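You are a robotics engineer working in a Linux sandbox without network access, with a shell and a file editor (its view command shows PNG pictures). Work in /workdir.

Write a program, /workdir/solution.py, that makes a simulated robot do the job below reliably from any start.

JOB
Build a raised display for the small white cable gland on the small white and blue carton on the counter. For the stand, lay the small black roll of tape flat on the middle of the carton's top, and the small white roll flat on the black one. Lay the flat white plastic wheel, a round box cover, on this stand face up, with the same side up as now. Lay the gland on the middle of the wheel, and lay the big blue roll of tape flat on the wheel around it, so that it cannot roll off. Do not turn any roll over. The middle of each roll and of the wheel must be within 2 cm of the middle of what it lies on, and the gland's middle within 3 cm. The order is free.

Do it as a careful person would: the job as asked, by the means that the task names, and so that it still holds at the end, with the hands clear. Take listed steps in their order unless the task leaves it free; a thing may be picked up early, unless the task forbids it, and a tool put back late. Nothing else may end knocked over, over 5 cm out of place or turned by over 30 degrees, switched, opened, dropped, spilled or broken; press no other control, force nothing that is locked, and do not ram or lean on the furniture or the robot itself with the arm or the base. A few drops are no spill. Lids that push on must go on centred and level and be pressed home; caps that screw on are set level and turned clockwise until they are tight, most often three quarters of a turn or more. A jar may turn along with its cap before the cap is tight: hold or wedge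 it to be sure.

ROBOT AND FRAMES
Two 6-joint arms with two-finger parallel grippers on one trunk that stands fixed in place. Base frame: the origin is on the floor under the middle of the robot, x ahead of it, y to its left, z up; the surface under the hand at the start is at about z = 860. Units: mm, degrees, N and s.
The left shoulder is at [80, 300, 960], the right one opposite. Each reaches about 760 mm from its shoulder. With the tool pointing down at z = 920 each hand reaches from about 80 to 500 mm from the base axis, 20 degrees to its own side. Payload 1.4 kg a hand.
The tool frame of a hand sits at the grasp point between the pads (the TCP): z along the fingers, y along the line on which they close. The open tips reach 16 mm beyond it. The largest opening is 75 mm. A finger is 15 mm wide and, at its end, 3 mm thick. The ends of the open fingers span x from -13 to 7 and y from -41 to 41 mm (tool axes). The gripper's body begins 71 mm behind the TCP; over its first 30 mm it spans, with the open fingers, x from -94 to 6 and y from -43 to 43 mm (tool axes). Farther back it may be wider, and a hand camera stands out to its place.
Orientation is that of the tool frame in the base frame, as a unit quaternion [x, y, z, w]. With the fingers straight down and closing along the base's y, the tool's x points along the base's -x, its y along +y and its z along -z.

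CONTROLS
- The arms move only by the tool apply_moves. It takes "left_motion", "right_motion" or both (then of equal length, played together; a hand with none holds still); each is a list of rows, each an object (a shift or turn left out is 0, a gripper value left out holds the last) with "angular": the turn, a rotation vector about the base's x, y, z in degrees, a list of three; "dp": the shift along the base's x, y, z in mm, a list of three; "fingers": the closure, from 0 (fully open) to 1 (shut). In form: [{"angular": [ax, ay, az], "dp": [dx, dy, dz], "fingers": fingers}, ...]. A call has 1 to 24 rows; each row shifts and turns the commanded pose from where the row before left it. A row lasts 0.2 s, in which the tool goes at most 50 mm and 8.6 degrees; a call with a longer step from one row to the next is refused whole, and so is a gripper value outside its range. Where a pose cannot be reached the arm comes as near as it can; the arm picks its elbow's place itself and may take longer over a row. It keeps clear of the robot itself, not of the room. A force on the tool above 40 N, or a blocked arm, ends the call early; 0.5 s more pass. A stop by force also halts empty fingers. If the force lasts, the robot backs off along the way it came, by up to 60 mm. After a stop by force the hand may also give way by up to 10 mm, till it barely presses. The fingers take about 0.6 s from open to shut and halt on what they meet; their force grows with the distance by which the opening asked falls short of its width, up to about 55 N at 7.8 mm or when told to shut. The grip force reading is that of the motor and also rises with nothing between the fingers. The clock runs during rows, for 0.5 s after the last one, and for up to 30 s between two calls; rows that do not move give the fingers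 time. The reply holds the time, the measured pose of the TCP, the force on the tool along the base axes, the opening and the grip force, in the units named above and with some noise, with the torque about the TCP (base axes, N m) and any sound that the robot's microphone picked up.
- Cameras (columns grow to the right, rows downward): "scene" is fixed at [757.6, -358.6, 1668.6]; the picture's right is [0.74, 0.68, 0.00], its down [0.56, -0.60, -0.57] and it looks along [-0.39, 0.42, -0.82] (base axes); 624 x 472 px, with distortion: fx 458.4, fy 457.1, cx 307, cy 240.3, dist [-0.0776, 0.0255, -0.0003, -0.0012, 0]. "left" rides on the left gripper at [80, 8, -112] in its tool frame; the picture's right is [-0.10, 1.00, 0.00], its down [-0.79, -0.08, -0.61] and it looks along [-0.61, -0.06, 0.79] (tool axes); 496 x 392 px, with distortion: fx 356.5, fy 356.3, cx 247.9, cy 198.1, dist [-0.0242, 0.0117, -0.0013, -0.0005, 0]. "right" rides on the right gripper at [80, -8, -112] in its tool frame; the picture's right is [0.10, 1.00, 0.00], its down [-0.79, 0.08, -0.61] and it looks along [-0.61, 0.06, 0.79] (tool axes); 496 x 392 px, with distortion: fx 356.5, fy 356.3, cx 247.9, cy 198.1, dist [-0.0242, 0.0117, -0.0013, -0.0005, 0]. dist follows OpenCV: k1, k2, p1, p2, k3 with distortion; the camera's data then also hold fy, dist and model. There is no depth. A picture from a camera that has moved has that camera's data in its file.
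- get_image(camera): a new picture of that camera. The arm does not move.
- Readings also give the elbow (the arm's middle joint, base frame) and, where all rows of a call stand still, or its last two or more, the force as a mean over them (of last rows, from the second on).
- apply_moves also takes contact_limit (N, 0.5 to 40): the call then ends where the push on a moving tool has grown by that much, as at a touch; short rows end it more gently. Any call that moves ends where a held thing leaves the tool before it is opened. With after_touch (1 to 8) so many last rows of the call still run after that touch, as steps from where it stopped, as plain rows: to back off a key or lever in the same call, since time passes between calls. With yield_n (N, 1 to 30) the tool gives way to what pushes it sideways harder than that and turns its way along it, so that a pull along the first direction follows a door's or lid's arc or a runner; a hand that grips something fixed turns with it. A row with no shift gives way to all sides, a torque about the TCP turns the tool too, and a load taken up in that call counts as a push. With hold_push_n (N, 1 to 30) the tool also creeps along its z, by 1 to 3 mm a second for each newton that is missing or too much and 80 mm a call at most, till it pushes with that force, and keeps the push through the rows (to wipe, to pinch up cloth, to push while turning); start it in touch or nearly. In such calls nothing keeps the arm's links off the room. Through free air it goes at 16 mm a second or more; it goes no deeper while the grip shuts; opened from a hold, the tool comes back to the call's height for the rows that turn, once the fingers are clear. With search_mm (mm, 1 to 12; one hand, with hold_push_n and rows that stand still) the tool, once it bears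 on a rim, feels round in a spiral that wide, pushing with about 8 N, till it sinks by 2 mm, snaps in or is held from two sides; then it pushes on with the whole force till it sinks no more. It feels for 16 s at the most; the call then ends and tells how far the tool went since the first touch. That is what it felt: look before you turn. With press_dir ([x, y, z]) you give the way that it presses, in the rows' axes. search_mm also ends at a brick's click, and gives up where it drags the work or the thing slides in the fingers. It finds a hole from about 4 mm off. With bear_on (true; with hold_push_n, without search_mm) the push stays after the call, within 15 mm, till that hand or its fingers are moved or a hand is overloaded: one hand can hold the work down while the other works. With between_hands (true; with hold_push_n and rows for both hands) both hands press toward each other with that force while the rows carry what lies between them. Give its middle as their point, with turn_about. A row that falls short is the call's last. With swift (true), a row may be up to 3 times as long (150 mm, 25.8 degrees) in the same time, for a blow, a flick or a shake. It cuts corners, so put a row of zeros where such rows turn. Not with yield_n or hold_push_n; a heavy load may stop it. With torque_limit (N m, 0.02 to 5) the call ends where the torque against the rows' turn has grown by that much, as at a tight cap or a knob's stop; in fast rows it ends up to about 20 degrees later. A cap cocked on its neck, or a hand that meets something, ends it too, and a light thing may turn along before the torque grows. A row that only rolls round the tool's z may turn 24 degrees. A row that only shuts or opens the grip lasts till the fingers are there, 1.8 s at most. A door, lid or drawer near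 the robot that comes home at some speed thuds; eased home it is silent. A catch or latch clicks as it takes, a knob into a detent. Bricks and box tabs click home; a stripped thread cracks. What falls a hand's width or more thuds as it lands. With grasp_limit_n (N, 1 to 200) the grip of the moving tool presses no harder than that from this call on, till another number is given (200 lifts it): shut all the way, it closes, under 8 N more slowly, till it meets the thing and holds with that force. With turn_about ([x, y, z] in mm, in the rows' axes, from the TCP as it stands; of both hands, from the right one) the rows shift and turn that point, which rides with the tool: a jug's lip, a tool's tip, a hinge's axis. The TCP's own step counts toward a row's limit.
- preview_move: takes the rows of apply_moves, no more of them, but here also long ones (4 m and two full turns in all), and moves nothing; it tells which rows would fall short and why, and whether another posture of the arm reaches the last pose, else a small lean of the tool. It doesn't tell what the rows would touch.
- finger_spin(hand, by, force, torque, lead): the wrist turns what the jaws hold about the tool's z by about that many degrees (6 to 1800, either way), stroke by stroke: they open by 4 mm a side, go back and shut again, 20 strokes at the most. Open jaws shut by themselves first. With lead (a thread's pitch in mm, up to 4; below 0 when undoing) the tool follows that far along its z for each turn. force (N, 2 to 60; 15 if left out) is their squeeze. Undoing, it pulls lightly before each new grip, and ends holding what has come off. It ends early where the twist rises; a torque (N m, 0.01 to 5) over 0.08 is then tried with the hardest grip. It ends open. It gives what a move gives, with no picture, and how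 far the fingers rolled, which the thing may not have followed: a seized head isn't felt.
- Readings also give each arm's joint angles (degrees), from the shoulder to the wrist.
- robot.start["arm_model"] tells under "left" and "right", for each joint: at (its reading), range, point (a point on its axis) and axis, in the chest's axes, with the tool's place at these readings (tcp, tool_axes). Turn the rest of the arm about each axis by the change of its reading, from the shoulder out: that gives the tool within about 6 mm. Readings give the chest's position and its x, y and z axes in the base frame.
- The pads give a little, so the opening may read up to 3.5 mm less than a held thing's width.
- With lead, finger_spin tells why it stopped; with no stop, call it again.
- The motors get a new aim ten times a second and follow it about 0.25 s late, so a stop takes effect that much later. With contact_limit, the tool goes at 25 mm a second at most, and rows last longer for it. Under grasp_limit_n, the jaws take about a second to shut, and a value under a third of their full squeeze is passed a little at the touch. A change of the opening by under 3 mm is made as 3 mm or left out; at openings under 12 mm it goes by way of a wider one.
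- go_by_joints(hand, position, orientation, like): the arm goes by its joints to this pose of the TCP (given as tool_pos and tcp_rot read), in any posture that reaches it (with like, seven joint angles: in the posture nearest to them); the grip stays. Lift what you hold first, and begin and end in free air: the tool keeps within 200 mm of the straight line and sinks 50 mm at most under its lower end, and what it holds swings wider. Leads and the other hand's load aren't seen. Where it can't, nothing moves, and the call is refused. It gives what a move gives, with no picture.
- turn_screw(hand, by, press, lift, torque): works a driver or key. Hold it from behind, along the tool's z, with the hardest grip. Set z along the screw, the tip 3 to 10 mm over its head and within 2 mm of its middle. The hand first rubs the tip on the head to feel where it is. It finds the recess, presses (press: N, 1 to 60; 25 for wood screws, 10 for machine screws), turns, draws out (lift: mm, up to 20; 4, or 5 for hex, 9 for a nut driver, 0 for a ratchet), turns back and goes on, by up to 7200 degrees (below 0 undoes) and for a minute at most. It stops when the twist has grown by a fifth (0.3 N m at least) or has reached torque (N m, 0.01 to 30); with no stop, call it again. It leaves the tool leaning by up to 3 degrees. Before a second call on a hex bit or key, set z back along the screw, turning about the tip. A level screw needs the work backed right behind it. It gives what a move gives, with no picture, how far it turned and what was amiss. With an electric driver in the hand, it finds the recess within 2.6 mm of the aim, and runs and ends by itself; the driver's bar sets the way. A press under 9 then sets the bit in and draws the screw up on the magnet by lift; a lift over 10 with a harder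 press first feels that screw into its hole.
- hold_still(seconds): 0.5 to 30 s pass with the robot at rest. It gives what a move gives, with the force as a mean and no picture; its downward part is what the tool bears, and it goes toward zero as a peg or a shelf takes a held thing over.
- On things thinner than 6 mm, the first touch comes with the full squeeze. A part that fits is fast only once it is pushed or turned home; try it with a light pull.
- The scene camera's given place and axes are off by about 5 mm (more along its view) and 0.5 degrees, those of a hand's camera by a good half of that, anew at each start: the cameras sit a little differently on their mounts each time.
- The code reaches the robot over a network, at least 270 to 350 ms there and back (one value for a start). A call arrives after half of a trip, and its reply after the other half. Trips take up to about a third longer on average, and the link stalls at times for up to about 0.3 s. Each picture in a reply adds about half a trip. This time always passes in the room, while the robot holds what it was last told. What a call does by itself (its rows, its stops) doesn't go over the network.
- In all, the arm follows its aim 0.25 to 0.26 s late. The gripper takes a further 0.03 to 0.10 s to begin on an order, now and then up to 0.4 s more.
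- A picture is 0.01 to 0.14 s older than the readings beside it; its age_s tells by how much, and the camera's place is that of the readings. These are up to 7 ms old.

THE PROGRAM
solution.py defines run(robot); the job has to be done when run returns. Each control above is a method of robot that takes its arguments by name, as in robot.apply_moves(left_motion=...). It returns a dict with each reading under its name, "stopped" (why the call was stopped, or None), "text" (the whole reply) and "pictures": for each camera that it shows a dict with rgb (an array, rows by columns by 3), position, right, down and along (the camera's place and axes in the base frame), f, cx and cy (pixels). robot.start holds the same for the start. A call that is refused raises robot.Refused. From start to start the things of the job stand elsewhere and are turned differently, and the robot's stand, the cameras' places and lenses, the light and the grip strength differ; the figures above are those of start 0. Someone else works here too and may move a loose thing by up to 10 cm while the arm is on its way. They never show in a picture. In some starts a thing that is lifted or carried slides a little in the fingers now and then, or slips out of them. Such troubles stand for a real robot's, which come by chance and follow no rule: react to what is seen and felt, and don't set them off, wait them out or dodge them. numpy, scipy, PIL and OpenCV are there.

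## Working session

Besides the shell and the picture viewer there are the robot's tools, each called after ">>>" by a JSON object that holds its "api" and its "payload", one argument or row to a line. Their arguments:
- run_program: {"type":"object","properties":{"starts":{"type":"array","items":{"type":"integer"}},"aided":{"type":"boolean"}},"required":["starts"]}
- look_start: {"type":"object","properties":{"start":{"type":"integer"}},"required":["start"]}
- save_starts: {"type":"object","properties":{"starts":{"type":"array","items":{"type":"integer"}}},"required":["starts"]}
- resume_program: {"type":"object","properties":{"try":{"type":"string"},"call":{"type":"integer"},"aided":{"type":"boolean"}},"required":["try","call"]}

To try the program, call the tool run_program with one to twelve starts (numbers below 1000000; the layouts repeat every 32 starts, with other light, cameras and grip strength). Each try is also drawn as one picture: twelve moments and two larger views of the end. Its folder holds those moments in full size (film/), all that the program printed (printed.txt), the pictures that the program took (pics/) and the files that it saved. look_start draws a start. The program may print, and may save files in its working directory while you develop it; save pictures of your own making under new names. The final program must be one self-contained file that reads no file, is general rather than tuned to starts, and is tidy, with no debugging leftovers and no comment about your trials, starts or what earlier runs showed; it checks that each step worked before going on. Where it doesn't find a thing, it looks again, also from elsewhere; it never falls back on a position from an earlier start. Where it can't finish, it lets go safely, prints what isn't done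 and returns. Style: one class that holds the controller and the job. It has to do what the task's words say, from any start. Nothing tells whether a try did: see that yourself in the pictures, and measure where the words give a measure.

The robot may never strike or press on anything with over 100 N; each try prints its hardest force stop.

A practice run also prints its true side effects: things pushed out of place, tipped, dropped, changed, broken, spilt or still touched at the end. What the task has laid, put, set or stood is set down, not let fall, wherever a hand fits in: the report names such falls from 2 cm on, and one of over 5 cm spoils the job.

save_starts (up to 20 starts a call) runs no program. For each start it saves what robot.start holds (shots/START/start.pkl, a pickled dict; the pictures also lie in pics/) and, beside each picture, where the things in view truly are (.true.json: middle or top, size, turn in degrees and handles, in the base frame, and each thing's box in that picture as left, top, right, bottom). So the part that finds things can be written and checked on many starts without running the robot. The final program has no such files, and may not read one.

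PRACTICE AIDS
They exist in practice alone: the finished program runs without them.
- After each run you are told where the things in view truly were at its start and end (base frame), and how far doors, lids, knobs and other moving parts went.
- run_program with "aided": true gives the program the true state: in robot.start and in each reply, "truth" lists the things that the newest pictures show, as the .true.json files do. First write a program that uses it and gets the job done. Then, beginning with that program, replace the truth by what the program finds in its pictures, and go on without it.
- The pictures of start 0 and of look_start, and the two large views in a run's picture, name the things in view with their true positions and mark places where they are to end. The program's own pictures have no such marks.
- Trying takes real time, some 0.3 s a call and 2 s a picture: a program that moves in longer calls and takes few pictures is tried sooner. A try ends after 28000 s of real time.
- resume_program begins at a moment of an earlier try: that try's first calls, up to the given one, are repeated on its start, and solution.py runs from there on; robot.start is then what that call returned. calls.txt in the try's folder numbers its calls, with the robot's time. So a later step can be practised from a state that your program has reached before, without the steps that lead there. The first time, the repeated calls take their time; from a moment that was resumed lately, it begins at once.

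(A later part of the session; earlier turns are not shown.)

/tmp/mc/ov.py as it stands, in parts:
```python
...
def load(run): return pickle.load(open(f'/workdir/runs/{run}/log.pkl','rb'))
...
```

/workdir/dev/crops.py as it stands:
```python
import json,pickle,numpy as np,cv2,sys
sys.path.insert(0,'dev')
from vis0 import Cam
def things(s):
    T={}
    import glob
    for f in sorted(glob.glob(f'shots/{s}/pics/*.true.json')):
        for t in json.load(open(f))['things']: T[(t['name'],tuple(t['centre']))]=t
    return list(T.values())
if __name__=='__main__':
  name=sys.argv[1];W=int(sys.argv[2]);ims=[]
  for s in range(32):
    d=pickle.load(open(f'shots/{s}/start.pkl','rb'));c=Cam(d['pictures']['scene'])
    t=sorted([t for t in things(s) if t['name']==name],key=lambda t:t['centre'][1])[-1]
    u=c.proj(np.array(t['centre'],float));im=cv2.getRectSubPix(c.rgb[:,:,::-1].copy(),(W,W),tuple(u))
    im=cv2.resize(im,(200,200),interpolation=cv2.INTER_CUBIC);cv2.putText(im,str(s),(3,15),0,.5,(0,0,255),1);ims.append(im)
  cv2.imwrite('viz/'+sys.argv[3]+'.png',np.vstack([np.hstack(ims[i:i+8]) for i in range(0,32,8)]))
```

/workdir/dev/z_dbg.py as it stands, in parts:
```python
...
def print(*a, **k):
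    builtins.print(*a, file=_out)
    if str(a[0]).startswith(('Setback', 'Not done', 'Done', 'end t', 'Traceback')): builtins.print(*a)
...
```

View /workdir/viz/a.png

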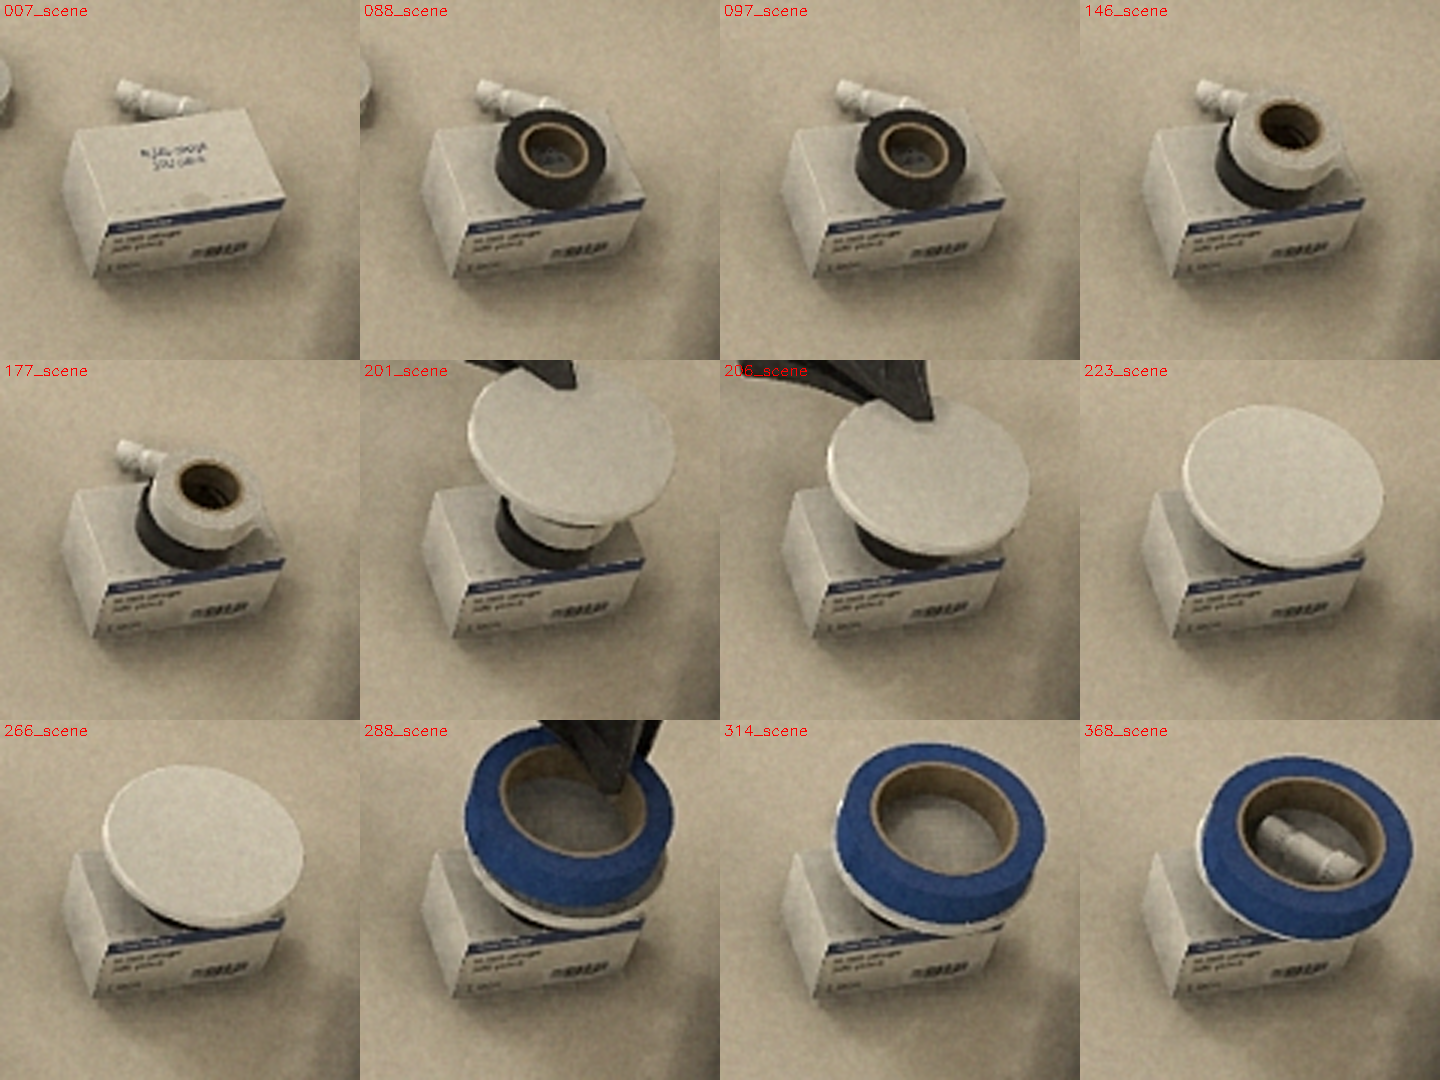

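View /workdir/viz/b.png

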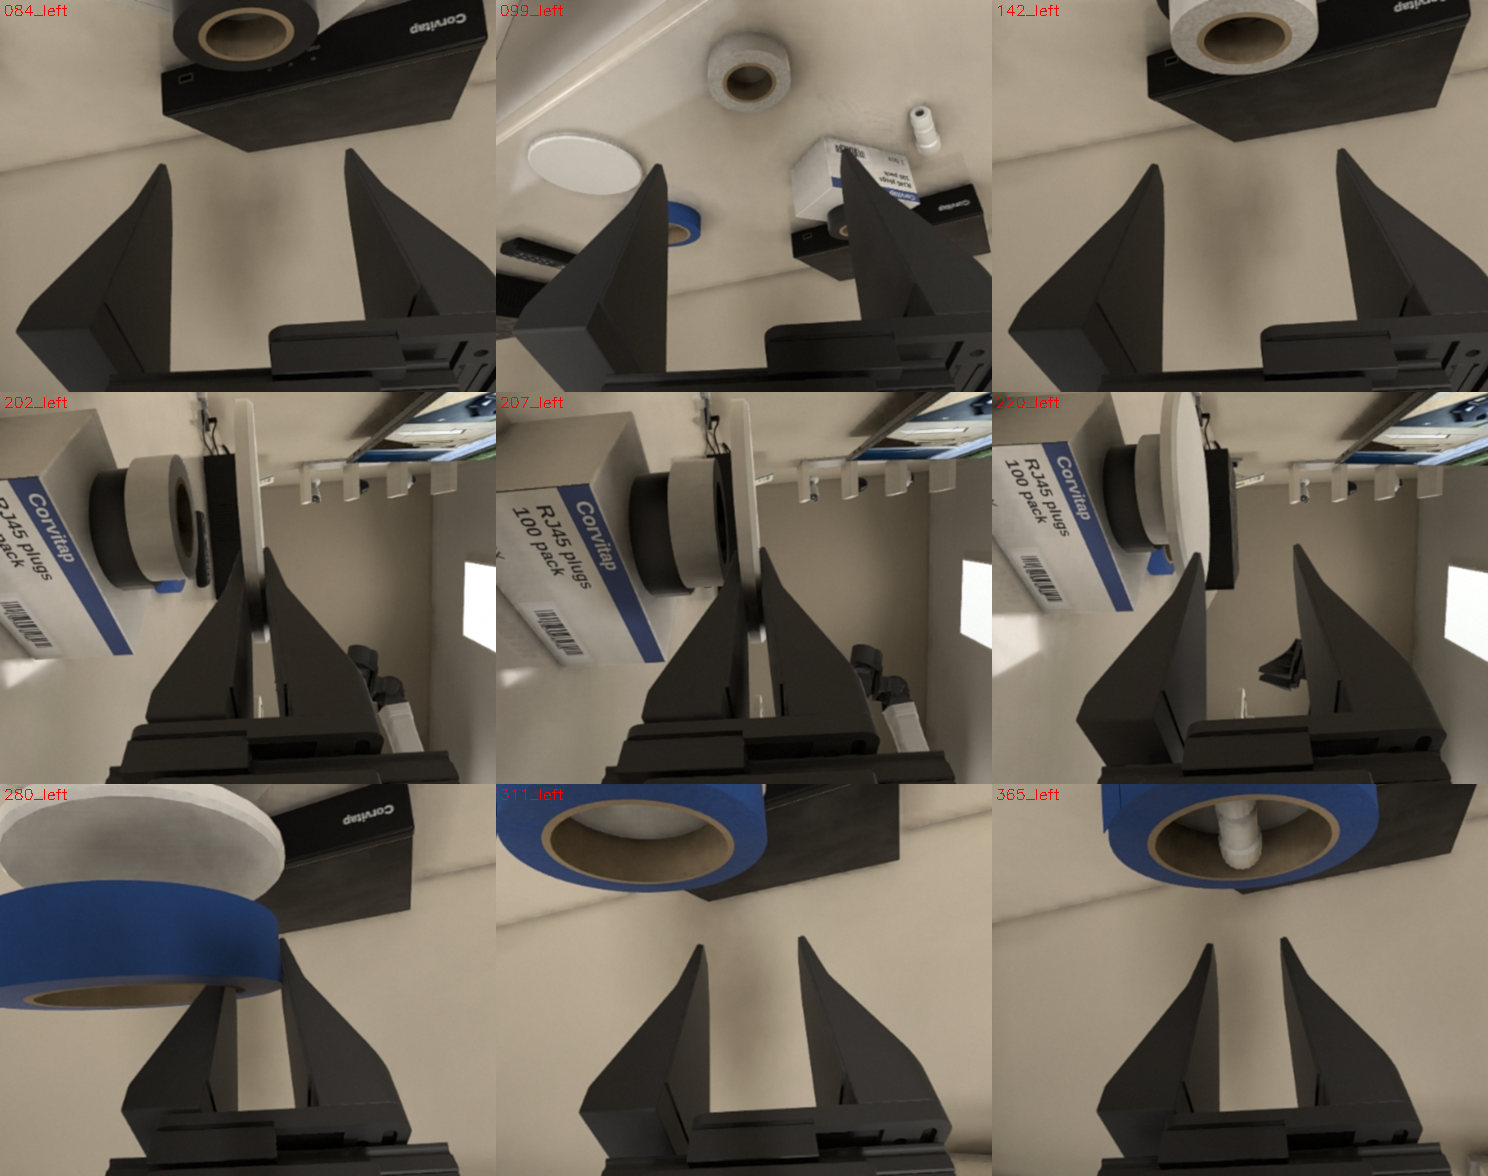

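```bash
cd /workdir; dev/mk.sh; cat dev/mk.sh dev/brief.sh; wc -l solution.py
```

```text
1458 solution.py
#!/bin/sh
cd /workdir; cat dev/a_geo.py dev/b_see.py dev/c_act.py dev/d_job.py > dev/core.py
if [ "$1" = clean ]; then cp dev/core.py solution.py; else cat dev/core.py dev/z_dbg.py > solution.py; fi
python -c "import ast;ast.parse(open('/workdir/solution.py').read())" && wc -l solution.py
#!/bin/sh
# brief.sh RUN : the steps of one try
grep "PICK\|PULL\|RELEASE\|Setback\|!!\|Not done\|Done\|Trace" /workdir/runs/$1/detail.txt | cut -c1-${2:-150}
1458 solution.py
```

>>> {"api": "run_program", "payload": {
  "starts": [55],
  "aided": true
}}

```text
start 55: the program ran to its end; ended at 550 s after 295 calls; force stops 0; side effects: none; picture: runs/019_start55/film.png
truly, at the start (base frame, mm): insulating tape middle [433.0, 24.0, 869.0], turned -117.0 degrees; network plug box middle [636.0, 116.0, 890.0], turned 35.0 degrees; insulating tape middle [485.0, 159.0, 869.0], turned 36.0 degrees; white junction box cover middle [470.0, -120.0, 863.0], turned -90.0 degrees; cable gland middle [618.0, 200.0, 870.0], turned -91.0 degrees; masking tape middle [619.0, -154.0, 872.0], turned -85.0 degrees; remote rewind button middle [549.0, -391.0, 882.0], slid to -0.0 (shut 0.0, open 1.0); gland nut middle [588.0, 201.0, 868.0], turned -91.0 degrees; remote control middle [605.0, -406.0, 871.0], turned -92.0 degrees; left cupboard left door middle [422.0, 342.0, 448.0], turned to 0.0 degrees (shut 0.0, open 95.0)
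truly, at the end (base frame, mm): network plug box middle [636.0, 116.0, 890.0], turned 35.0 degrees; white junction box cover middle [645.0, 105.0, 961.0], turned -55.0 degrees; cable gland middle [659.0, 95.0, 975.0], turned -109.0 degrees; masking tape middle [650.0, 99.0, 977.0], turned -46.0 degrees; remote forward button middle [549.0, -417.0, 882.0], slid to -0.0 (shut 0.0, open 1.0); remote rewind button middle [549.0, -391.0, 882.0], slid to -0.0 (shut 0.0, open 1.0); remote plus button middle [562.0, -417.0, 882.0], slid to -0.0 (shut 0.0, open 1.0); remote nine button middle [575.0, -418.0, 882.0], slid to -0.0 (shut 0.0, open 1.0); remote six button middle [588.0, -418.0, 882.0], slid to -0.0 (shut 0.0, open 1.0); remote three button middle [601.0, -419.0, 882.0], slid to -0.0 (shut 0.0, open 1.0); remote control middle [605.0, -406.0, 871.0], turned -92.0 degrees
truly, parts that move: remote rewind button slides from 0 (shut) to 1 (open) mm: -0 at the start, -0 to -0 on the way, -0 at the end; left cupboard left door turns from 0 (shut) to 95 (open) degrees: 0 at the start, 0 to 0 on the way, 0 at the end; remote all views button slides from 0 (shut) to 2 (open) mm: -0 at the start, -0 to -0 on the way, -0 at the end; remote view button slides from 0 (shut) to 2 (open) mm: -0 at the start, -0 to -0 on the way, -0 at the end; remote power button slides from 0 (shut) to 2 (open) mm: -0 at the start, -0 to -0 on the way, -0 at the end; left cupboard right door turns from 0 (shut) to 95 (open) degrees: 0 at the start, 0 to 0 on the way, 0 at the end; remote forward button slides from 0 (shut) to 1 (open) mm: -0 at the start, -0 to -0 on the way, -0 at the end; remote plus button slides from 0 (shut) to 1 (open) mm: -0 at the start, -0 to -0 on the way, -0 at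 the end
Done. Off the middle: black roll 3 mm, white roll 4 mm, wheel 5 mm, blue roll 20 mm, gland 22 mm.
end t549 calls 295 cpu 42
```

```bash
cd /workdir; cut -c1-200 runs/019_start55/detail.txt
```

```text
  #0 c5 s ed+.98/1.0 bu+.81/1.0(-3,8,1) bk+.89/1.0(-5,9,1) ca+.80/1.0(-5,9,0) wt+.69/1.0(-5,10,1) wh+.76/1.0(-4,7,1) gl+.53/.8(-15,12,-1) 3.7s
   obst [([835, 121], [155, 63, 63])]
  #1 c7 l bu+.63/.7(-3,9,0) bk+.87/1.0(-5,8,1) ca+.81/1.0(-5,10,0) wt+.87/1.0(-6,9,1) wh+.64/.4(-4,7,0) gl+.83/.9(-6,10,-0) 1.1s
  #2 c9 l ed-.84/.5 bu+.84/1.0(-2,9,0) bk+.85/1.0(-5,7,1) ca+.76/.5(-5,10,0) wt+.89/.5(-6,8,1) wh+.72/.8(-4,6,0) 0.7s
  #3 c11 l bu+.83/.5(-2,9,0) ca+.86/1.0(-5,10,0) gl+.76/.5(-7,11,0) 0.5s
  #4 c13 l ed+.99/.4 bu+.81/.8(-2,9,0) wh+.72/.9(-3,6,0) 0.4s
  #5 c18 r ed-.76/.5 bk+.86/1.0(-5,7,1) ca+.74/.6(-5,10,0) wt+.69/1.0(-7,8,1) wh+.91/.3(-4,6,0) gl+.59/1.0(-7,10,0) 1.0s
  #6 c20 r bu+.85/.9(-3,9,0) ca+.78/.6(-5,10,-0) 0.3s
  #7 c22 r ca+.85/1.0(-5,10,-0) wt+.77/.5(-7,8,1) gl+.71/1.0(-7,10,0) 0.5s
  #8 c24 r ed+.98/.7 bu+.92/.3(-3,9,0) bk+.86/1.0(-5,7,1) ca+.66/.5(-5,10,-0) wt+.67/1.0(-7,8,1) wh+.80/.9(-4,6,0) 0.7s
PICK c26 t70 black roll left at [427.7  30.8 869.6] h-36 p45
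     settle z915 [ 2.7 -2.5  5.9] n1 [-1.1  0.4 -2.1  0.1  0.3  0.1] lead[-0.9  1.4 -2.4]
  #9 c30 l ed-.37/.2 bu+.80/1.0(-3,9,0) bk+.87/1.0(-5,7,1) ca+.82/.2(-5,10,-0) wh+.79/.9(-4,6,0) 0.5s
     settle z897 [0.3 0.9 3.5] n2 [ 0.3  0.3 -0.1 -0.2 -0.  -0.3] lead[-1.9 -0.  -5.9]
     settle z880 [ 0.1  0.  -0.3] n0 [ 0.1  0.  -0.3 -0.2 -0.  -0.3] lead[-2.1 -0.1 -5.6]
     gap 60.3 grip [ 3.3  0.  11.2]
     settle z970 [-2.8  0.7  0.2] n1 [-0.1 -0.   1.3  0.2 -0.  -0.1] lead[ 2.  -0.6 -1.2]
  #10 c39 s ed+.98/1.0 bu+.80/1.0(-3,9,0) bk+.76/.6(-5,11,-0) ca+.78/.9(-5,10,-0) wt+.66/1.0(-7,8,1) wh+.76/1.0(-4,6,0) 0.5s
  #11 c40 l bk+.80/1.0(-5,10,0) ca+.81/.6(-5,10,-0) 0.4s
     load 60.3 [ 0.7  0.6 -0.9  0.1 -0.2 -0.1] sd [0.6 0.4 0.8 1.6 0.3 1.6]
     settle z950 [ 0.7 -1.2  4.5] n1 [ 0.1 -0.5 -0.7 -0.1  0.3 -0. ] lead[ 1.3  0.8 -3.8]
  #12 c43 s ed+.98/1.0 bu+.81/1.0(-3,9,0) bk+.71/.6(-6,11,0) ca+.81/.9(-5,10,-0) wt+.66/1.0(-7,8,1) wh+.76/1.0(-4,6,0) 0.5s
  #13 c44 l bk+.79/1.0(-6,10,0) ca+.75/.7(-6,10,-0) 0.4s
     load 60.3 [ 1.2  0.3 -0.8  0.  -0.1 -0. ] sd [0.6 0.4 0.8 1.7 0.3 1.7]
     settle z951 [-0.3 -0.7 -1.8] n4 [-0.5  0.6 -3.   0.1  0.4 -0.2] lead[ 2.3 -0.2 11.1]
     touch n8 [ 2.5 -0.2  0.7 -0.2 -1.  -0.2] lead[-0.7  0.4  1.7]
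RELEASE c57 black roll at [633.2 125.9 929.6] h-17 p44
  #14 c61 l bk+.81/.8(-5,9,0) 0.2s
  #15 c64 s ed+.98/1.0 bu+.81/1.0(-3,9,0) bk+.81/1.0(-6,9,0) ca+.71/.9(-6,10,-0) wt+.72/1.0(-7,8,1) wh+.77/1.0(-4,6,0) gl+.58/.6(-15,11,-0) 0.5s
   obst [([834, 122], [65, 154, 65])]
PICK c64 t136 white roll left at [478.2 167.1 869.6] h-18 p45
     settle z915 [ 0.8 -1.5  4.9] n1 [-0.  -0.2  0.7 -0.3 -0.3  0.1] lead[-0.4  1.2 -4.5]
  #16 c68 l bu+.80/.6(-3,9,0) bk+.79/1.0(-6,9,1) ca+.82/.7(-6,10,-0) wt+.87/1.0(-7,8,1) gl+.81/.8(-7,10,0) 0.7s
     settle z897 [ 0.4 -0.7  1.1] n0 [ 0.4 -0.7  1.1  0.2  0.1 -0.3] lead[-0.9  2.  -5.5]
     settle z880 [-0.2  0.7  0. ] n0 [-0.2  0.7  0.   0.2  0.2 -0.2] lead[-0.8  1.3 -5.5]
     gap 60.8 grip [ 2.7  0.  11.4]
     settle z989 [-2.9 -1.3  3.7] n1 [ 0.3  0.4  0.8 -0.   0.1  0. ] lead[ 1.9  0.7 -3.5]
  #17 c75 s ed+.98/1.0 bu+.81/1.0(-3,9,0) bk+.80/.7(-6,9,1) ca+.76/.9(-6,10,-0) wt+.70/.6(-6,10,0) wh+.75/1.0(-4,6,0) 0.5s
  #18 c76 l bk+.81/.9(-6,10,1) ca+.83/.2(-6,10,-0) wt+.82/1.0(-6,10,0) 0.5s
     load 60.8 [ 0.   0.4 -0.7  0.  -0.2 -0.1] sd [0.5 0.4 0.8 1.6 0.2 1.6]
     settle z969 [-0.4  1.5 -6. ] n2 [ 1.1  0.4 -1.1 -0.   0.2 -0. ] lead[ 0.7 -0.8  5.9]
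  #19 c80 s ed+.98/1.0 bu+.80/1.0(-3,9,0) bk+.74/.4(-6,10,1) ca+.79/.9(-6,10,-0) wt+.72/.6(-7,9,1) wh+.75/1.0(-4,6,0) 0.5s
  #20 c81 l bk+.72/.6(-6,9,1) ca+.79/.5(-6,10,-0) wt+.85/1.0(-7,10,1) 0.5s
     load 60.8 [ 0.4  0.3 -0.4  0.  -0.1 -0. ] sd [0.5 0.4 0.8 1.7 0.2 1.7]
     settle z970 [ 0.8  1.4 -4.8] n4 [-0.6  0.5  1.7  0.  -0.2 -0.1] lead[ 0.6 -2.2 11.4]
     touch n10 [ 4.2 -2.1  1.1 -0.5 -1.2  0.2] lead[-2.6  0.7  0.2]
RELEASE c96 white roll at [636.2 123.8 949.3] h-17 p44
  #21 c100 l wt+.94/.8(-6,10,1) 0.2s
  #22 c103 s ed+.98/1.0 bu+.80/1.0(-3,9,0) bk+.62/.4(-6,9,1) ca+.69/.9(-6,10,-0) wt+.63/1.0(-6,10,1) wh+.77/1.0(-4,6,0) gl+.60/.4(-15,10,-0) 0.4s
   obst [([834, 122], [65, 154, 65])]
   pinch (np.float64(2.8250215054023724), 'right') inset 21
PULL c104 ('right', 0, 72) inset 80 edge [385.5   0.  860. ] 0.6418596927401445
     settle z913 [-5.2 -0.1  2.7] n1 [ 0.3  0.8  1.4  0.4 -0.6 -0.1] lead[ 3.6 -0.7 -3.5]
  #23 c108 r bu+.88/.7(-3,9,1) wh+.91/.4(-4,6,0) 0.3s
     settle z887 [ 1.8 -0.7  1. ] n0 [ 1.8 -0.7  1.  -0.2  0.3 -0. ] lead[ 1.8  0.  -4.5]
       drag [ 533.7 -113.2  878.2] lead [-0.9 -0.4 -7.7] inset 80
       drag [ 533.7 -113.2  878.2] lead [-0.9 -0.4 -7.7] inset 80
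       drag [ 521.7 -111.4  878.5] lead [-19.   -1.8  -8.4] inset 80
  #24 c113 r bu+.87/.5(-3,9,1) wh+.95/.5(-4,7,0) 0.3s
       drag [ 521.7 -112.9  878.6] lead [-18.9  -0.3  -8.5] inset 80
       drag [ 492.5 -112.   878.8] lead [-19.7  -1.   -8.7] inset 80
  #25 c116 r bu+.85/.5(-3,9,1) wh+.94/.6(-4,6,1) 0.3s
       drag [ 492.2 -112.9  878.9] lead [-19.3  -0.2  -8.8] inset 53
       drag [ 465.7 -111.5  879.1] lead [-19.6  -1.5  -8.9] inset 53
  #26 c119 r bu+.86/.4(-3,8,0) wh+.94/.6(-4,5,1) 0.3s
       drag [ 465.3 -111.7  879.2] lead [-19.1  -1.5  -9.1] inset 26
       drag [ 460.7 -110.8  879.2] lead [-19.8  -2.3  -9.1] inset 26
  #27 c122 r bu+.85/.4(-3,8,0) wh+.92/.6(-5,6,1) 0.3s
  #28 c125 r bu+.85/.5(-3,9,0) ca+.82/.3(-6,10,-0) wh+.95/.4(-4,5,0) 0.4s
  #29 c128 s ed+.98/.9 bu+.81/1.0(-3,9,0) bk+.64/.4(-6,9,1) ca+.69/.9(-6,10,-0) wt+.63/1.0(-6,10,1) wh+.86/1.0(-4,5,0) gl+.57/.4(-15,10,-0) 0.4s
   obst [([834, 122], [65, 154, 65])]
   pinch (np.float64(2.872495261824292), 'right') inset 18
PICK c129 t249 wheel right at [ 405.2 -110.6  863.5] h-0 p22
     settle z929 [-1.1  1.7  3.5] n1 [-0.7  1.6 -0.1  0.2 -0.  -0.1] lead[ 1.5 -3.  -2.4]
  #30 c133 r bu+.87/.4(-3,9,0) bk-.50/.3 ca+.66/.3(-6,10,-0) wt+.59/.6(-5,10,1) wh+.76/.8(-4,6,1) gl+.47/.9(-7,10,-0) 0.7s
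     settle z884 [ 0.8 -0.8  0.8] n0 [ 0.8 -0.8  0.8 -0.  -0.3  0. ] lead[ 0.8 -2.2 -3.3]
  #31 c135 r bu+.81/.4(-3,9,0) bk+.76/.7(-6,9,1) ca-.46/.4 wt+.67/.6(-5,10,1) wh+.73/.9(-4,6,1) 0.6s
     settle z872 [-1.6 -4.1 -1. ] n1 [ 0.6  0.9  0.6  0.  -0.2  0.1] lead[ 1.5  0.  -3.1]
     gap 6.2 grip [ 4.9  0.  53.5]
     settle z992 [-1.8 -0.   0.3] n0 [-1.8 -0.   0.3  0.1  1.1 -0.3] lead[ 1.9 -0.2 -0.2]
  #32 c141 s ed+.98/.7 bu+.81/1.0(-3,9,0) bk+.82/.2(-6,9,1) ca+.72/.8(-6,10,-0) wh+.66/.9(-7,7,-0) 0.5s
  #33 c142 r bk+.82/.4(-6,9,1) ca+.77/.6(-6,10,-0) wt+.81/1.0(-6,10,1) wh+.86/.5(-7,7,0) 0.6s
     load 6.2 [-1.2 -1.1 -4.   0.7  0.1  0. ] sd [0.8 0.5 1.1 0.2 2.8 0.3]
     settle z973 [-1.9  1.1 -4.2] n3 [ 0.  -0.1 -0.5 -0.4 -0.4 -0. ] lead[ 2.9 -0.1  9.2]
  #34 c147 s ed+.92/.8 bu+.80/1.0(-2,9,0) ca+.77/.7(-6,10,-0) wh+.69/.9(-7,8,1) 0.3s
  #35 c148 r bk+.78/.4(-6,9,1) ca+.75/.7(-6,10,-0) wt+.81/.7(-6,10,1) wh+.82/.6(-6,8,0) 0.6s
     load 6.2 [-1.8 -1.5 -3.   0.4  0.1 -0. ] sd [0.8 0.5 1.1 0.2 3.5 0.3]
     settle z972 [0.6 1.  1.3] n0 [ 0.6  1.   1.3 -0.  -0.4 -0.2] lead[ 2.4 -1.1  7.8]
     touch n8 [-0.2 -0.6  0.5  0.2 -0.  -0. ] lead[ 0.2 -0.1 -3.2]
RELEASE c157 wheel at [633.  124.8 961.9] h37 p1
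  #36 c162 r bk+.82/.4(-6,9,1) ca+.78/.8(-6,10,-0) wh+.83/.8(-5,10,1) 0.3s
  #37 c166 s ed+.98/1.0 bu+.82/1.0(-2,9,0) ca+.78/.8(-6,10,-0) wh+.72/1.0(-6,9,1) 0.3s
   obst [([833, 122], [154, 65, 65])]
PICK c166 t323 blue roll right at [ 616.6 -145.3  872.5] h16 p45
     settle z917 [-0.7 -1.  -0.9] n0 [-0.7 -1.  -0.9 -0.1  0.5 -0.5] lead[0.7 1.  1. ]
  #38 c169 r bu+.88/.8(-2,9,0) 0.2s
     settle z905 [1.4 0.8 4.1] n4 [-0.5  0.3  0.2 -0.1 -0.1  0.4] lead[ 0.8 -0.2 -5.2]
     settle z882 [ 1.6 -0.8  4.9] n1 [ 0.9 -0.3  1.   0.  -0.   0.1] lead[-1.3  0.7 -9.8]
     gap 17.4 grip [ 7.1 46.3  5.9]
     settle z912 [ -4.1  -3.6 -13.4] n2 [ 2.   0.3 -0.4  0.1 -0.3  0. ] lead[ 3.3  4.8 15.6]
  #39 c182 s ed+.96/.7 ca+.71/.7(-6,10,-0) wh+.70/1.0(-6,9,1) 0.3s
  #40 c183 r bu+.90/.6(-5,7,1) bk+.82/.3(-6,10,1) ca+.70/.4(-6,10,-1) wt+.58/.3(-6,10,1) 0.5s
     load 17.4 [-1.4 -0.8  1.7 -0.1 -0.1  0.1] sd [0.6 0.5 0.9 1.6 0.2 1.6]
     settle z893 [ 1.2 -0.2  6.3] n5 [0.5 1.  1.2 0.  0.  0.2] lead[4.2 5.4 4.5]
  #41 c190 s ed+.95/.7 ca+.71/.7(-6,10,-1) wh+.68/1.0(-6,9,1) 0.3s
  #42 c191 r bu+.89/.6(-5,6,1) ca+.71/.6(-6,10,-1) wt+.60/.3(-6,10,1) 0.5s
     load 17.4 [-1.6 -0.9  2.3 -0.  -0.2  0. ] sd [0.6 0.4 0.9 1.7 0.2 1.7]
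     settle z893 [1.5 1.1 1.8] n1 [ 0.8  0.5  0.3  0.  -0.2  0.2] lead[2.3 4.1 2.8]
     touch n11 [ 3.2  2.7  1.8  0.7 -0.9  0. ] lead[ -1.    0.3 -10.4]
RELEASE c204 blue roll at [465.1   2.8 873.9] h37 p44
  #43 c208 r bu+.87/.8(-5,7,1) bk+.75/.3(-6,9,1) ca+.64/.7(-6,10,-0) wt+.82/.6(-6,9,1) wh+.69/.4(-6,9,1) gl+.58/.7(-7,10,-0) 0.9s
  #44 c212 s ed+.98/1.0 bu+.84/1.0(-4,6,1) ca+.80/.7(-6,10,-0) wh+.72/1.0(-6,9,1) 0.3s
   obst [([834, 122], [65, 154, 65])]
PICK c212 t402 blue roll left at [465.5   3.4 872.6] h-36 p45
     settle z917 [1.9 0.9 5.8] n2 [-0.2 -0.6 -1.5 -0.1  0.2 -0.3] lead[-1.2 -0.5 -4.8]
  #45 c217 l bu+.87/.8(-4,7,1) bk+.84/.3(-6,9,1) ca+.83/.3(-6,10,-0) wt+.67/.2(-6,10,1) 0.4s
     settle z905 [ 0.1 -0.5  1.5] n1 [-0.3 -0.4 -0.2  0.3 -0.1  0.2] lead[-1.1  0.3 -5.7]
     settle z882 [-0.2  0.7  0.5] n0 [-0.2  0.7  0.5 -0.  -0.3  0.1] lead[-1.  -0.4 -6.2]
     gap 19.0 grip [  5.4 -45.5   6.9]
     settle z1017 [-5.5  2.2 -3.8] n1 [-2.3  0.4 -1.6  0.2  0.5  0.2] lead[ 5.8 -1.9  4.8]
  #46 c225 s ed+.98/1.0 bu+.76/.9(-6,8,2) ca+.82/.7(-6,10,-0) wh+.77/.8(-6,9,1) 0.4s
  #47 c226 l bu+.90/.7(-6,9,1) wh+.89/.4(-6,9,1) 0.3s
     load 19.0 [-1.6 -0.5  1.2  0.2 -0.2 -0.3] sd [0.6 0.4 0.8 1.6 0.2 1.6]
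     settle z998 [ 2.3 -0.2 -2.5] n5 [-0.1  0.4  0.2  0.1  0.1  0. ] lead[ 0.2 -1.4 19.9]
  #48 c233 s ed+.98/1.0 bu+.74/.9(-6,9,2) ca+.80/.8(-6,10,-0) wh+.80/.6(-6,9,1) 0.4s
  #49 c234 l bu+.92/.7(-6,10,0) wh+.89/.4(-6,9,1) 0.4s
     load 19.0 [-1.8 -0.6  1.1  0.2 -0.4 -0.3] sd [0.6 0.4 0.8 1.7 0.2 1.7]
     settle z998 [ 0.3  0.4 -0.2] n0 [ 0.3  0.4 -0.2  0.1 -0.1 -0.1] lead[-0.1 -1.7 20. ]
     touch n9 [ 0.9 -0.4  0.4 -0.3 -0.8 -0. ] lead[ 0.7 -1.3 11.2]
RELEASE c244 blue roll at [632.3 125.  977.9] h-17 p44
  #50 c248 l bu+.86/.8(-4,8,1) 0.2s
  #51 c251 s ed+.98/1.0 bu+.85/1.0(-5,9,1) ca+.79/.8(-6,10,-0) wh+.80/.5(-6,10,1) 0.3s
   obst [([833, 123], [65, 155, 65])]
PICK c251 t472 gland left at [603.1 210.2 869.4] h-12 p45
     settle z915 [-2.2  0.7  1.3] n0 [-2.2  0.7  1.3  0.   0.3  0.1] lead[ 2.2 -0.8 -1. ]
  #52 c253 l bk+.92/.5(-6,10,1) ca+.80/.5(-6,10,-0) wt+.95/.4(-6,10,1) wh+.80/.3(-6,9,1) gl+.86/1.0(-7,10,-0) 0.7s
     settle z897 [5.6 0.4 9.8] n2 [ 0.7  0.2 -0.6 -0.1 -0.3 -0. ] lead[-3.9 -2.1 -8.9]
     settle z880 [ 1.5 -1.8  2.1] n2 [-0.3 -0.2 -0.7  0.1  0.3 -0.1] lead[-4.4  0.7 -9.5]
     gap 15.9 grip [-1.2  0.  10.2]
     settle z1027 [ 2.1  0.6 10.3] n3 [-1.  -0.1 -7.   0.3  0.7  0.1] lead[ 0.5 -0.4  6.5]
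  #53 c266 s ed+.98/1.0 bu+.78/.8(-6,10,1) ca+.60/.8(-6,10,-0) wh-.26/.3 gl+.68/.7(-8,9,2) 0.5s
  #54 c267 l bu+.86/.9(-6,9,1) wh-.38/.4 gl+.78/.8(-8,9,1) 0.5s
     load 15.9 [-1.3  0.2 -2.1 -0.   0.2 -0. ] sd [0.7 0.4 1.  1.7 0.4 1.5]
     settle z1017 [0.4 0.5 1.6] n6 [-0.9 -0.5  3.5 -0.  -0.4 -0. ] lead[0.4 0.4 6. ]
  #55 c275 s ed+.98/1.0 bu+.78/.8(-6,9,1) ca+.76/.5(-6,10,-0) wh-.21/.3 gl+.57/.7(-7,9,2) 0.4s
  #56 c276 l bu+.86/.9(-6,9,1) wh-.38/.2 gl+.77/.9(-7,10,1) 0.4s
     load 15.9 [ 0.5  0.1 -0.5  0.   0.5  0. ] sd [0.7 0.4 1.  1.8 0.4 1.7]
     settle z1019 [-0.8 -0.2  5.1] n2 [ 1.2 -1.3  0.6 -0.1 -0.1  0. ] lead[-1.   1.7  5.4]
     settle z1005 [-1.2  0.4 -6.6] n4 [-0.3  0.8  3.1 -0.  -0.1 -0.1] lead[0.7 1.1 3.1]
     touch n4 [ 0.1  0.3 -4.3  0.5  1.   0.1] lead[ 0.1  0.7 13.9]
RELEASE c288 gland at [644.4 108.9 979.1] h-18 p43
  #57 c292 l bu+.88/.8(-6,10,1) gl+.75/.6(-5,10,1) 0.5s
  #58 c295 s ed+.98/1.0 bu+.87/1.0(-6,10,1) ca+.73/.5(-6,10,-0) wh-.26/.3 gl+.50/.9(-12,13,0) 0.4s
   obst [([832, 123], [155, 66, 66])]
Done. Off the middle: black roll 3 mm, white roll 4 mm, wheel 5 mm, blue roll 20 mm, gland 22 mm.
end t549 calls 295 cpu 42
```

```bash
cd /workdir; cat dev/moves.py; cat dev/mc.py; cat dev/ed.py; cat dev/lib0.py | head -30
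```

```text
import sys,glob,os,pickle,re,numpy as np
for r in sorted(glob.glob('/workdir/runs/'+sys.argv[1])):
    try:L=pickle.load(open(r+'/log.pkl','rb'));d=open(r+'/detail.txt').read()
    except: continue
    last={};out=[]
    for i,e in enumerate(L):
        for t in e[3] or []:
            n=t['name']
            if n not in('network plug box','masking tape','white junction box cover','cable gland','insulating tape'): continue
            c=np.array(t['centre'])
            if c[2]>900: continue
            seen=last.setdefault(n,[])
            if n=='insulating tape' and len(seen)<2 and all(np.linalg.norm(c-s[0])>50 for s in seen) and i<12: seen.append((c,t['yaw']));continue
            if seen and min(np.linalg.norm(c-s[0]) for s in seen)>12 and not(n.startswith('white') and 'PULL' in d[:d.find('  #%d '%i)]):
                s=min(seen,key=lambda s:np.linalg.norm(c-s[0]));out.append(f'#{i} {n[:7]} {s[0][:2].astype(int)}->{c.astype(int)} yaw {s[1]:.0f}->{t["yaw"]:.0f} tilt {t.get("tilt")}');seen.append((c,t['yaw']))
            if not seen: seen.append((c,t['yaw']))
    sb=re.findall(r'Setback: (.*)',d)
    if out and sb: print(os.path.basename(r),sb[:3],*out,sep='\n    ')
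"""planner monte carlo: python mc.py NAME mode n seed"""
import sys,glob,os,time; sys.path.insert(0,'/workdir/dev')
from ov import *
name={'bu':BLUE,'wh':WHEEL,'gl':GLAND,'bk':BLACK,'wt':WHITE}[sys.argv[1]];mode=sys.argv[2];rng=np.random.default_rng(int(sys.argv[4]))
cache='/workdir/viz/states.pkl'
if not os.path.exists(cache):
    S={}
    for r in sorted(glob.glob('/workdir/runs/01[467]*')):
        L=load(os.path.basename(r))
        for i,e in enumerate(L):
            b=rebuild(e)
            if b.calibrated and len(b.things)==7 and not any(t.holder for t in b.things.values()) and b.undone() and b.undone()[0] not in b.handled and (b.undone()[0]!=WHEEL or b.inset()>60):
                S[b.undone()[0],os.path.basename(r)]=(e[0],None,e[2],None)
    pickle.dump(S,open(cache,'wb'))
S=pickle.load(open(cache,'rb'));keys=[k for k in S if k[0]==name and 'start23' not in k[1]];print(len(keys))
class R:
    def preview_move(s,**k): return {'text':''}
bad=0;n=int(sys.argv[3]);kinds={};T=[]
for t in range(n):
    k=keys[rng.integers(len(keys))];b=rebuild(S[k]);b.robot=R();b.proven=set();b.mirages=[];p0=b.middle(name);h0=bearing(b.pose(name)[:,0])
    for _ in range(200):
        if mode=='move': p=p0+rng.uniform(60,100)*towards(rng.uniform(0,360));h=h0;gap=12
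        else: p=p0+(b.middle(CARTON)-p0)*rng.uniform(0,1)+np.r_[rng.normal(size=2)*30,0];h=rng.uniform(0,360);gap=3
        p[2]=863;rad=30 if name==GLAND else SHAPE[name].radius
        if min(b.room_for(name,p[None])[0]-(20 if name==GLAND else 0),distance(p[None],b.obstacles)[0]-rad)>gap and p[0]>b.middle(EDGE)[0]+rad*.8: break
    else: continue
    b.believe_lying(name,p,h,COUNTER,1.)
    if mode!='move': b.handled.add(name)
    t0=time.time()
    try:
        r=b.plan_step(name) if hasattr(b,'plan_step') else (b.plan(name) if name!=WHEEL else b.plan_pull() if b.inset()>WHEEL_INSET+6 else b.plan_pinch())
        kind='relay' if name!=WHEEL and r[-1] is not None else 'direct'
        if name==WHEEL and r[1] is None: raise RuntimeError('pinch')
    except RuntimeError as e:
        kind='FAIL';print(k[1],'at',p[:2].round(),'h%.0f'%h,'edge %.0f'%b.middle(EDGE)[0],{o[:5]:(b.middle(o)-p)[:2].round().tolist() for o in b.things if o not in(name,EDGE) and b.support_of(o)==EDGE and norm((b.middle(o)-p)[:2])<190})
    kinds[kind]=kinds.get(kind,0)+1;T.append(time.time()-t0)
print(name,mode,kinds,'time mean %.1f max %.1f'%(np.mean(T),max(T)))
def sub(f,a,b):
    f='/workdir/dev/'+f; s=open(f).read(); assert s.count(a)==1,(f,a[:60],s.count(a)); open(f,'w').write(s.replace(a,b))
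def method(f,name,new):
    """replace a whole method"""
    import re
    f='/workdir/dev/'+f; s=open(f).read()
    m=re.search(r'^    def %s\(.*?(?=^    def |^    # -----|^def |\Z)'%name,s,re.S|re.M); assert m,name
    tail=re.search(r'\n*$',m.group(0)).group(0)
    open(f,'w').write(s[:m.start()]+(new.strip('\n')+tail if new.strip() else '')+s[m.end():])
import numpy as np, cv2, pickle, time
from scipy.spatial.transform import Rotation as Ro
np.set_printoptions(precision=1,suppress=True,linewidth=170)
SG={'left':1,'right':-1}
def rot(ax,deg): return Ro.from_euler(ax,deg,degrees=True).as_matrix()
def att(head,pitch,roll=0): return rot('ZYZ',[head,90+pitch,roll])
def fk(side,q):
    s=SG[side];q=np.radians(q);th=-s*q[0];a=q[1]+q[3]-np.radians(13.76)
    Z=rot('z',np.degrees(th));U=Z@rot('y',np.degrees(q[1]+q[3]+q[4]))
    R=U@rot('x',-s*(np.degrees(q[5])-90))@rot('z',-s*np.degrees(q[6]))
    p=np.array([60,300*s,960.])+Z@[20+264*np.sin(q[1])+252.25*np.sin(a),0,264*np.cos(q[1])+252.25*np.cos(a)]+74*U[:,2]+R@[44,0,166.3]
    return p,R
def ik(side,p,R):
    s=SG[side];w=p-R@[44,0,166.3]-[60,300*s,960.];th=np.degrees(np.arctan2(w[1],w[0]))
    psi,al,ro=Ro.from_matrix(rot('z',-th)@R).as_euler('YXZ',degrees=True);psi=(psi+45)%360-45
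    r=np.hypot(w[0],w[1])-20-74*np.sin(np.radians(psi));h=w[2]-74*np.cos(np.radians(psi));d=np.hypot(r,h)
    c=(d*d-264**2-252.25**2)/(2*264*252.25)
    if abs(c)>1: return None
    b=np.arccos(c);q2=np.degrees(np.arctan2(r,h)-np.arctan2(252.25*np.sin(b),264+252.25*np.cos(b)));q3=np.degrees(b)+13.76
    return np.array([-s*th,q2,0,q3,psi-q2-q3,90-s*al,-s*ro])
class Bot:
    def __init__(s,robot):
        s.r=robot;s.last=robot.start;s.log=[('start',robot.start)]
        s.cmd={h:s.pose(h) for h in SG}
    def pose(s,h): return np.array(s.last[h+'_tool_pos']),Ro.from_quat(s.last[h+'_tcp_rot']).as_matrix()
    def rec(s,tag,r):
        s.last={**s.last,**r};s.log.append((tag,dict(r),{h:(s.cmd[h][0].copy(),s.cmd[h][1].copy()) for h in SG}))
    def go(s,h,p=None,R=None,v=30,w=6,f=None,still=1,tag='go',**kw):
        p0,R0=s.cmd[h];p=p0 if p is None else np.array(p,float);R=R0 if R is None else R
        rv=Ro.from_matrix(R@R0.T).as_rotvec(degrees=True)
```

```bash
cd /workdir; python - <<'E'
import sys;sys.path.insert(0,'dev')
from crops import things
import numpy as np
for s in range(32):
    T=things(s); g=lambda n:[np.array(t['centre'][:2],float) for t in T if t['name']==n]
    c=g('network plug box')[0]
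    d=lambda n:' '.join('%4.0f'%np.linalg.norm(p-c) for p in g(n))
    print(s,c,'gl',d('cable gland'),(g('cable gland')[0]-c) if g('cable gland') else '','bu',d('masking tape'),(g('masking tape')[0]-c),'wh',d('white junction box cover'),'rolls',d('insulating tape'))
E
```

```text
0 [624. 101.] gl   99 [-6. 99.] bu  176 [  35. -172.] wh  269 rolls  171  222
1 [676.  -4.] gl  204 [ -8. 204.] bu  214 [   4. -214.] wh  194 rolls  136  299
2 [581.  24.] gl  176 [-13. 176.] bu  192 [   0. -192.] wh  216 rolls  109  206
3 [626.  -6.] gl  262 [-58. 256.] bu  236 [  39. -233.] wh  216 rolls  149  347
4 [658.   7.] gl  246 [-40. 243.] bu  222 [  -5. -222.] wh  203 rolls  124  191
5 [689.  45.] gl  170 [-71. 155.] bu  283 [ -69. -274.] wh  274 rolls  141  284
6 [577. 100.] gl  150 [ -9. 150.] bu  285 [  69. -277.] wh  231 rolls  144  218
7 [693.  77.] gl  189 [-75. 173.] bu  261 [ -34. -259.] wh  267 rolls  154  223
8 [642. -59.] gl  132 [-74. 109.] bu  226 [ -60. -218.] wh  306 rolls  191  237
9 [577.  35.] gl  170 [ 41. 165.] bu  300 [ 156. -256.] wh  188 rolls  144  206
10 [587.  80.] gl  124 [ 31. 120.] bu  360 [  99. -346.] wh  232 rolls  138  138
11 [633.  23.] gl  178 [-15. 177.] bu  173 [  15. -172.] wh  217 rolls  148  328
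12 [668.  39.] gl  161 [  0. 161.] bu  306 [  37. -304.] wh  217 rolls  137  189
13 [572. 138.] gl  121 [ 46. 112.] bu  312 [  98. -296.] wh  232 rolls  146  168
14 [651.  47.] gl  157 [-33. 153.] bu  330 [  50. -326.] wh  246 rolls  228  288
15 [606.   3.] gl  197 [ 12. 197.] bu  265 [  10. -265.] wh  183 rolls  153  270
16 [564.  14.] gl  186 [  4. 186.] bu  250 [ 100. -229.] wh  197 rolls  193  213
17 [525. 120.] gl  137 [ 43. 130.] bu  343 [  49. -339.] wh  217 rolls  124  194
18 [670.  17.] gl  239 [-52. 233.] bu  240 [ -51. -235.] wh  218 rolls  218  335
19 [686. -88.] gl  248 [-68. 238.] bu  114 [   6. -114.] wh  231 rolls  162  333
20 [622. -32.] gl  190 [-54. 182.] bu  309 [  46. -306.] wh  245 rolls  197  298
21 [698. 104.] gl  101 [-30.  96.] bu  356 [   9. -356.] wh  286 rolls  138  232
22 [614.  12.] gl  188 [  4. 188.] bu  174 [  34. -171.] wh  195 rolls  132  245
23 [636. 116.] gl   86 [-18.  84.] bu  271 [ -17. -270.] wh  289 rolls  223  157
24 [568.  28.] gl  122 [  0. 122.] bu  297 [ 110. -276.] wh  247 rolls  148  287
25 [603.  72.] gl  280 [-35. 278.] bu  200 [ -11. -200.] wh  188 rolls  141  250
26 [719.  44.] gl  164 [-51. 156.] bu  236 [ -32. -234.] wh  258 rolls  195  137
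27 [656. -72.] gl  225 [-38. 222.] bu  264 [  37. -261.] wh  210 rolls  113  280
28 [601.   9.] gl  194 [-33. 191.] bu  185 [  44. -180.] wh  222 rolls  222  274
29 [624. -60.] gl  260 [ -6. 260.] bu  223 [  44. -219.] wh  165 rolls  235  360
30 [681. -35.] gl  195 [-63. 185.] bu  199 [ -36. -196.] wh  250 rolls  261  349
31 [605.  97.] gl  157 [-37. 153.] bu  161 [  31. -158.] wh  249 rolls  176  277
```

```bash
cd /workdir; cat > dev/nudges.py <<'E'
"""small true moves of things that are not in the hand: python nudges.py 'glob' [mm]"""
import sys,glob,os,pickle,numpy as np
K={'network plug box':['carton'],'masking tape':['blue roll'],'white junction box cover':['wheel'],'cable gland':['gland'],'insulating tape':['black roll','white roll']}
lim=float(sys.argv[2]) if len(sys.argv)>2 else 2.5
for r in sorted(glob.glob('/workdir/runs/'+sys.argv[1])):
    try:L=pickle.load(open(r+'/log.pkl','rb'))
    except: continue
    last={};out=[]
    for i,e in enumerate(L):
        th=e[2]['things']
        for n,t in th.items():
            if t['holder']: last.pop(n,None)
        for t in e[3] or []:
            if t['name'] not in K: continue
            c=np.array(t['centre'],float);ns=[n for n in K[t['name']] if n in th]
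            if not ns: continue
            def mid(n): return th[n]['pose'][:3,3]+e[2]['state'][e[2]['slot'][n]][:3]
            if t['name']=='insulating tape' and any(th[n]['holder'] for n in ns) and min([np.linalg.norm((mid(n)-c)*[.4,.4,1]) for n in ns if not th[n]['holder']]+[99])>9: continue
            n=min(ns,key=lambda n:np.linalg.norm((mid(n)-c)*[.4,.4,1]) if not th[n]['holder'] else 999)
            if th[n]['holder']: continue
            if n in last and lim<np.linalg.norm(c-last[n][0])<50 and not(n=='wheel' and c[2]<870): out.append(f'#{last[n][1]}-{i} {n} z{c[2]:.0f} {(c-last[n][0]).round().astype(int)}')
            last[n]=(c,i)
    if out: print(os.path.basename(r),'; '.join(out))
E
python dev/nudges.py '01[3-9]*'
```

```text
013_start26 #34-35 white roll z948 [-5 -2  0]
013_start3 #9-11 black roll z869 [ 1 -5  0]
014_start10 #51-52 wheel z961 [-6  1  0]; #51-52 blue roll z977 [-3 -1  0]
014_start5 #45-47 blue roll z872 [3 4 0]
016_start17 #17-19 white roll z869 [0 5 0]
016_start18 #36-37 white roll z948 [-3 -1  0]
017_start22 #43-44 wheel z961 [ 3 -1  0]
017_start24 #42-43 white roll z948 [3 1 0]; #42-43 wheel z961 [3 1 0]
019_start55 #52-53 white roll z948 [ 2 -2  0]; #52-53 wheel z961 [  6 -10   0]; #52-53 blue roll z977 [ 10 -16   0]
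```

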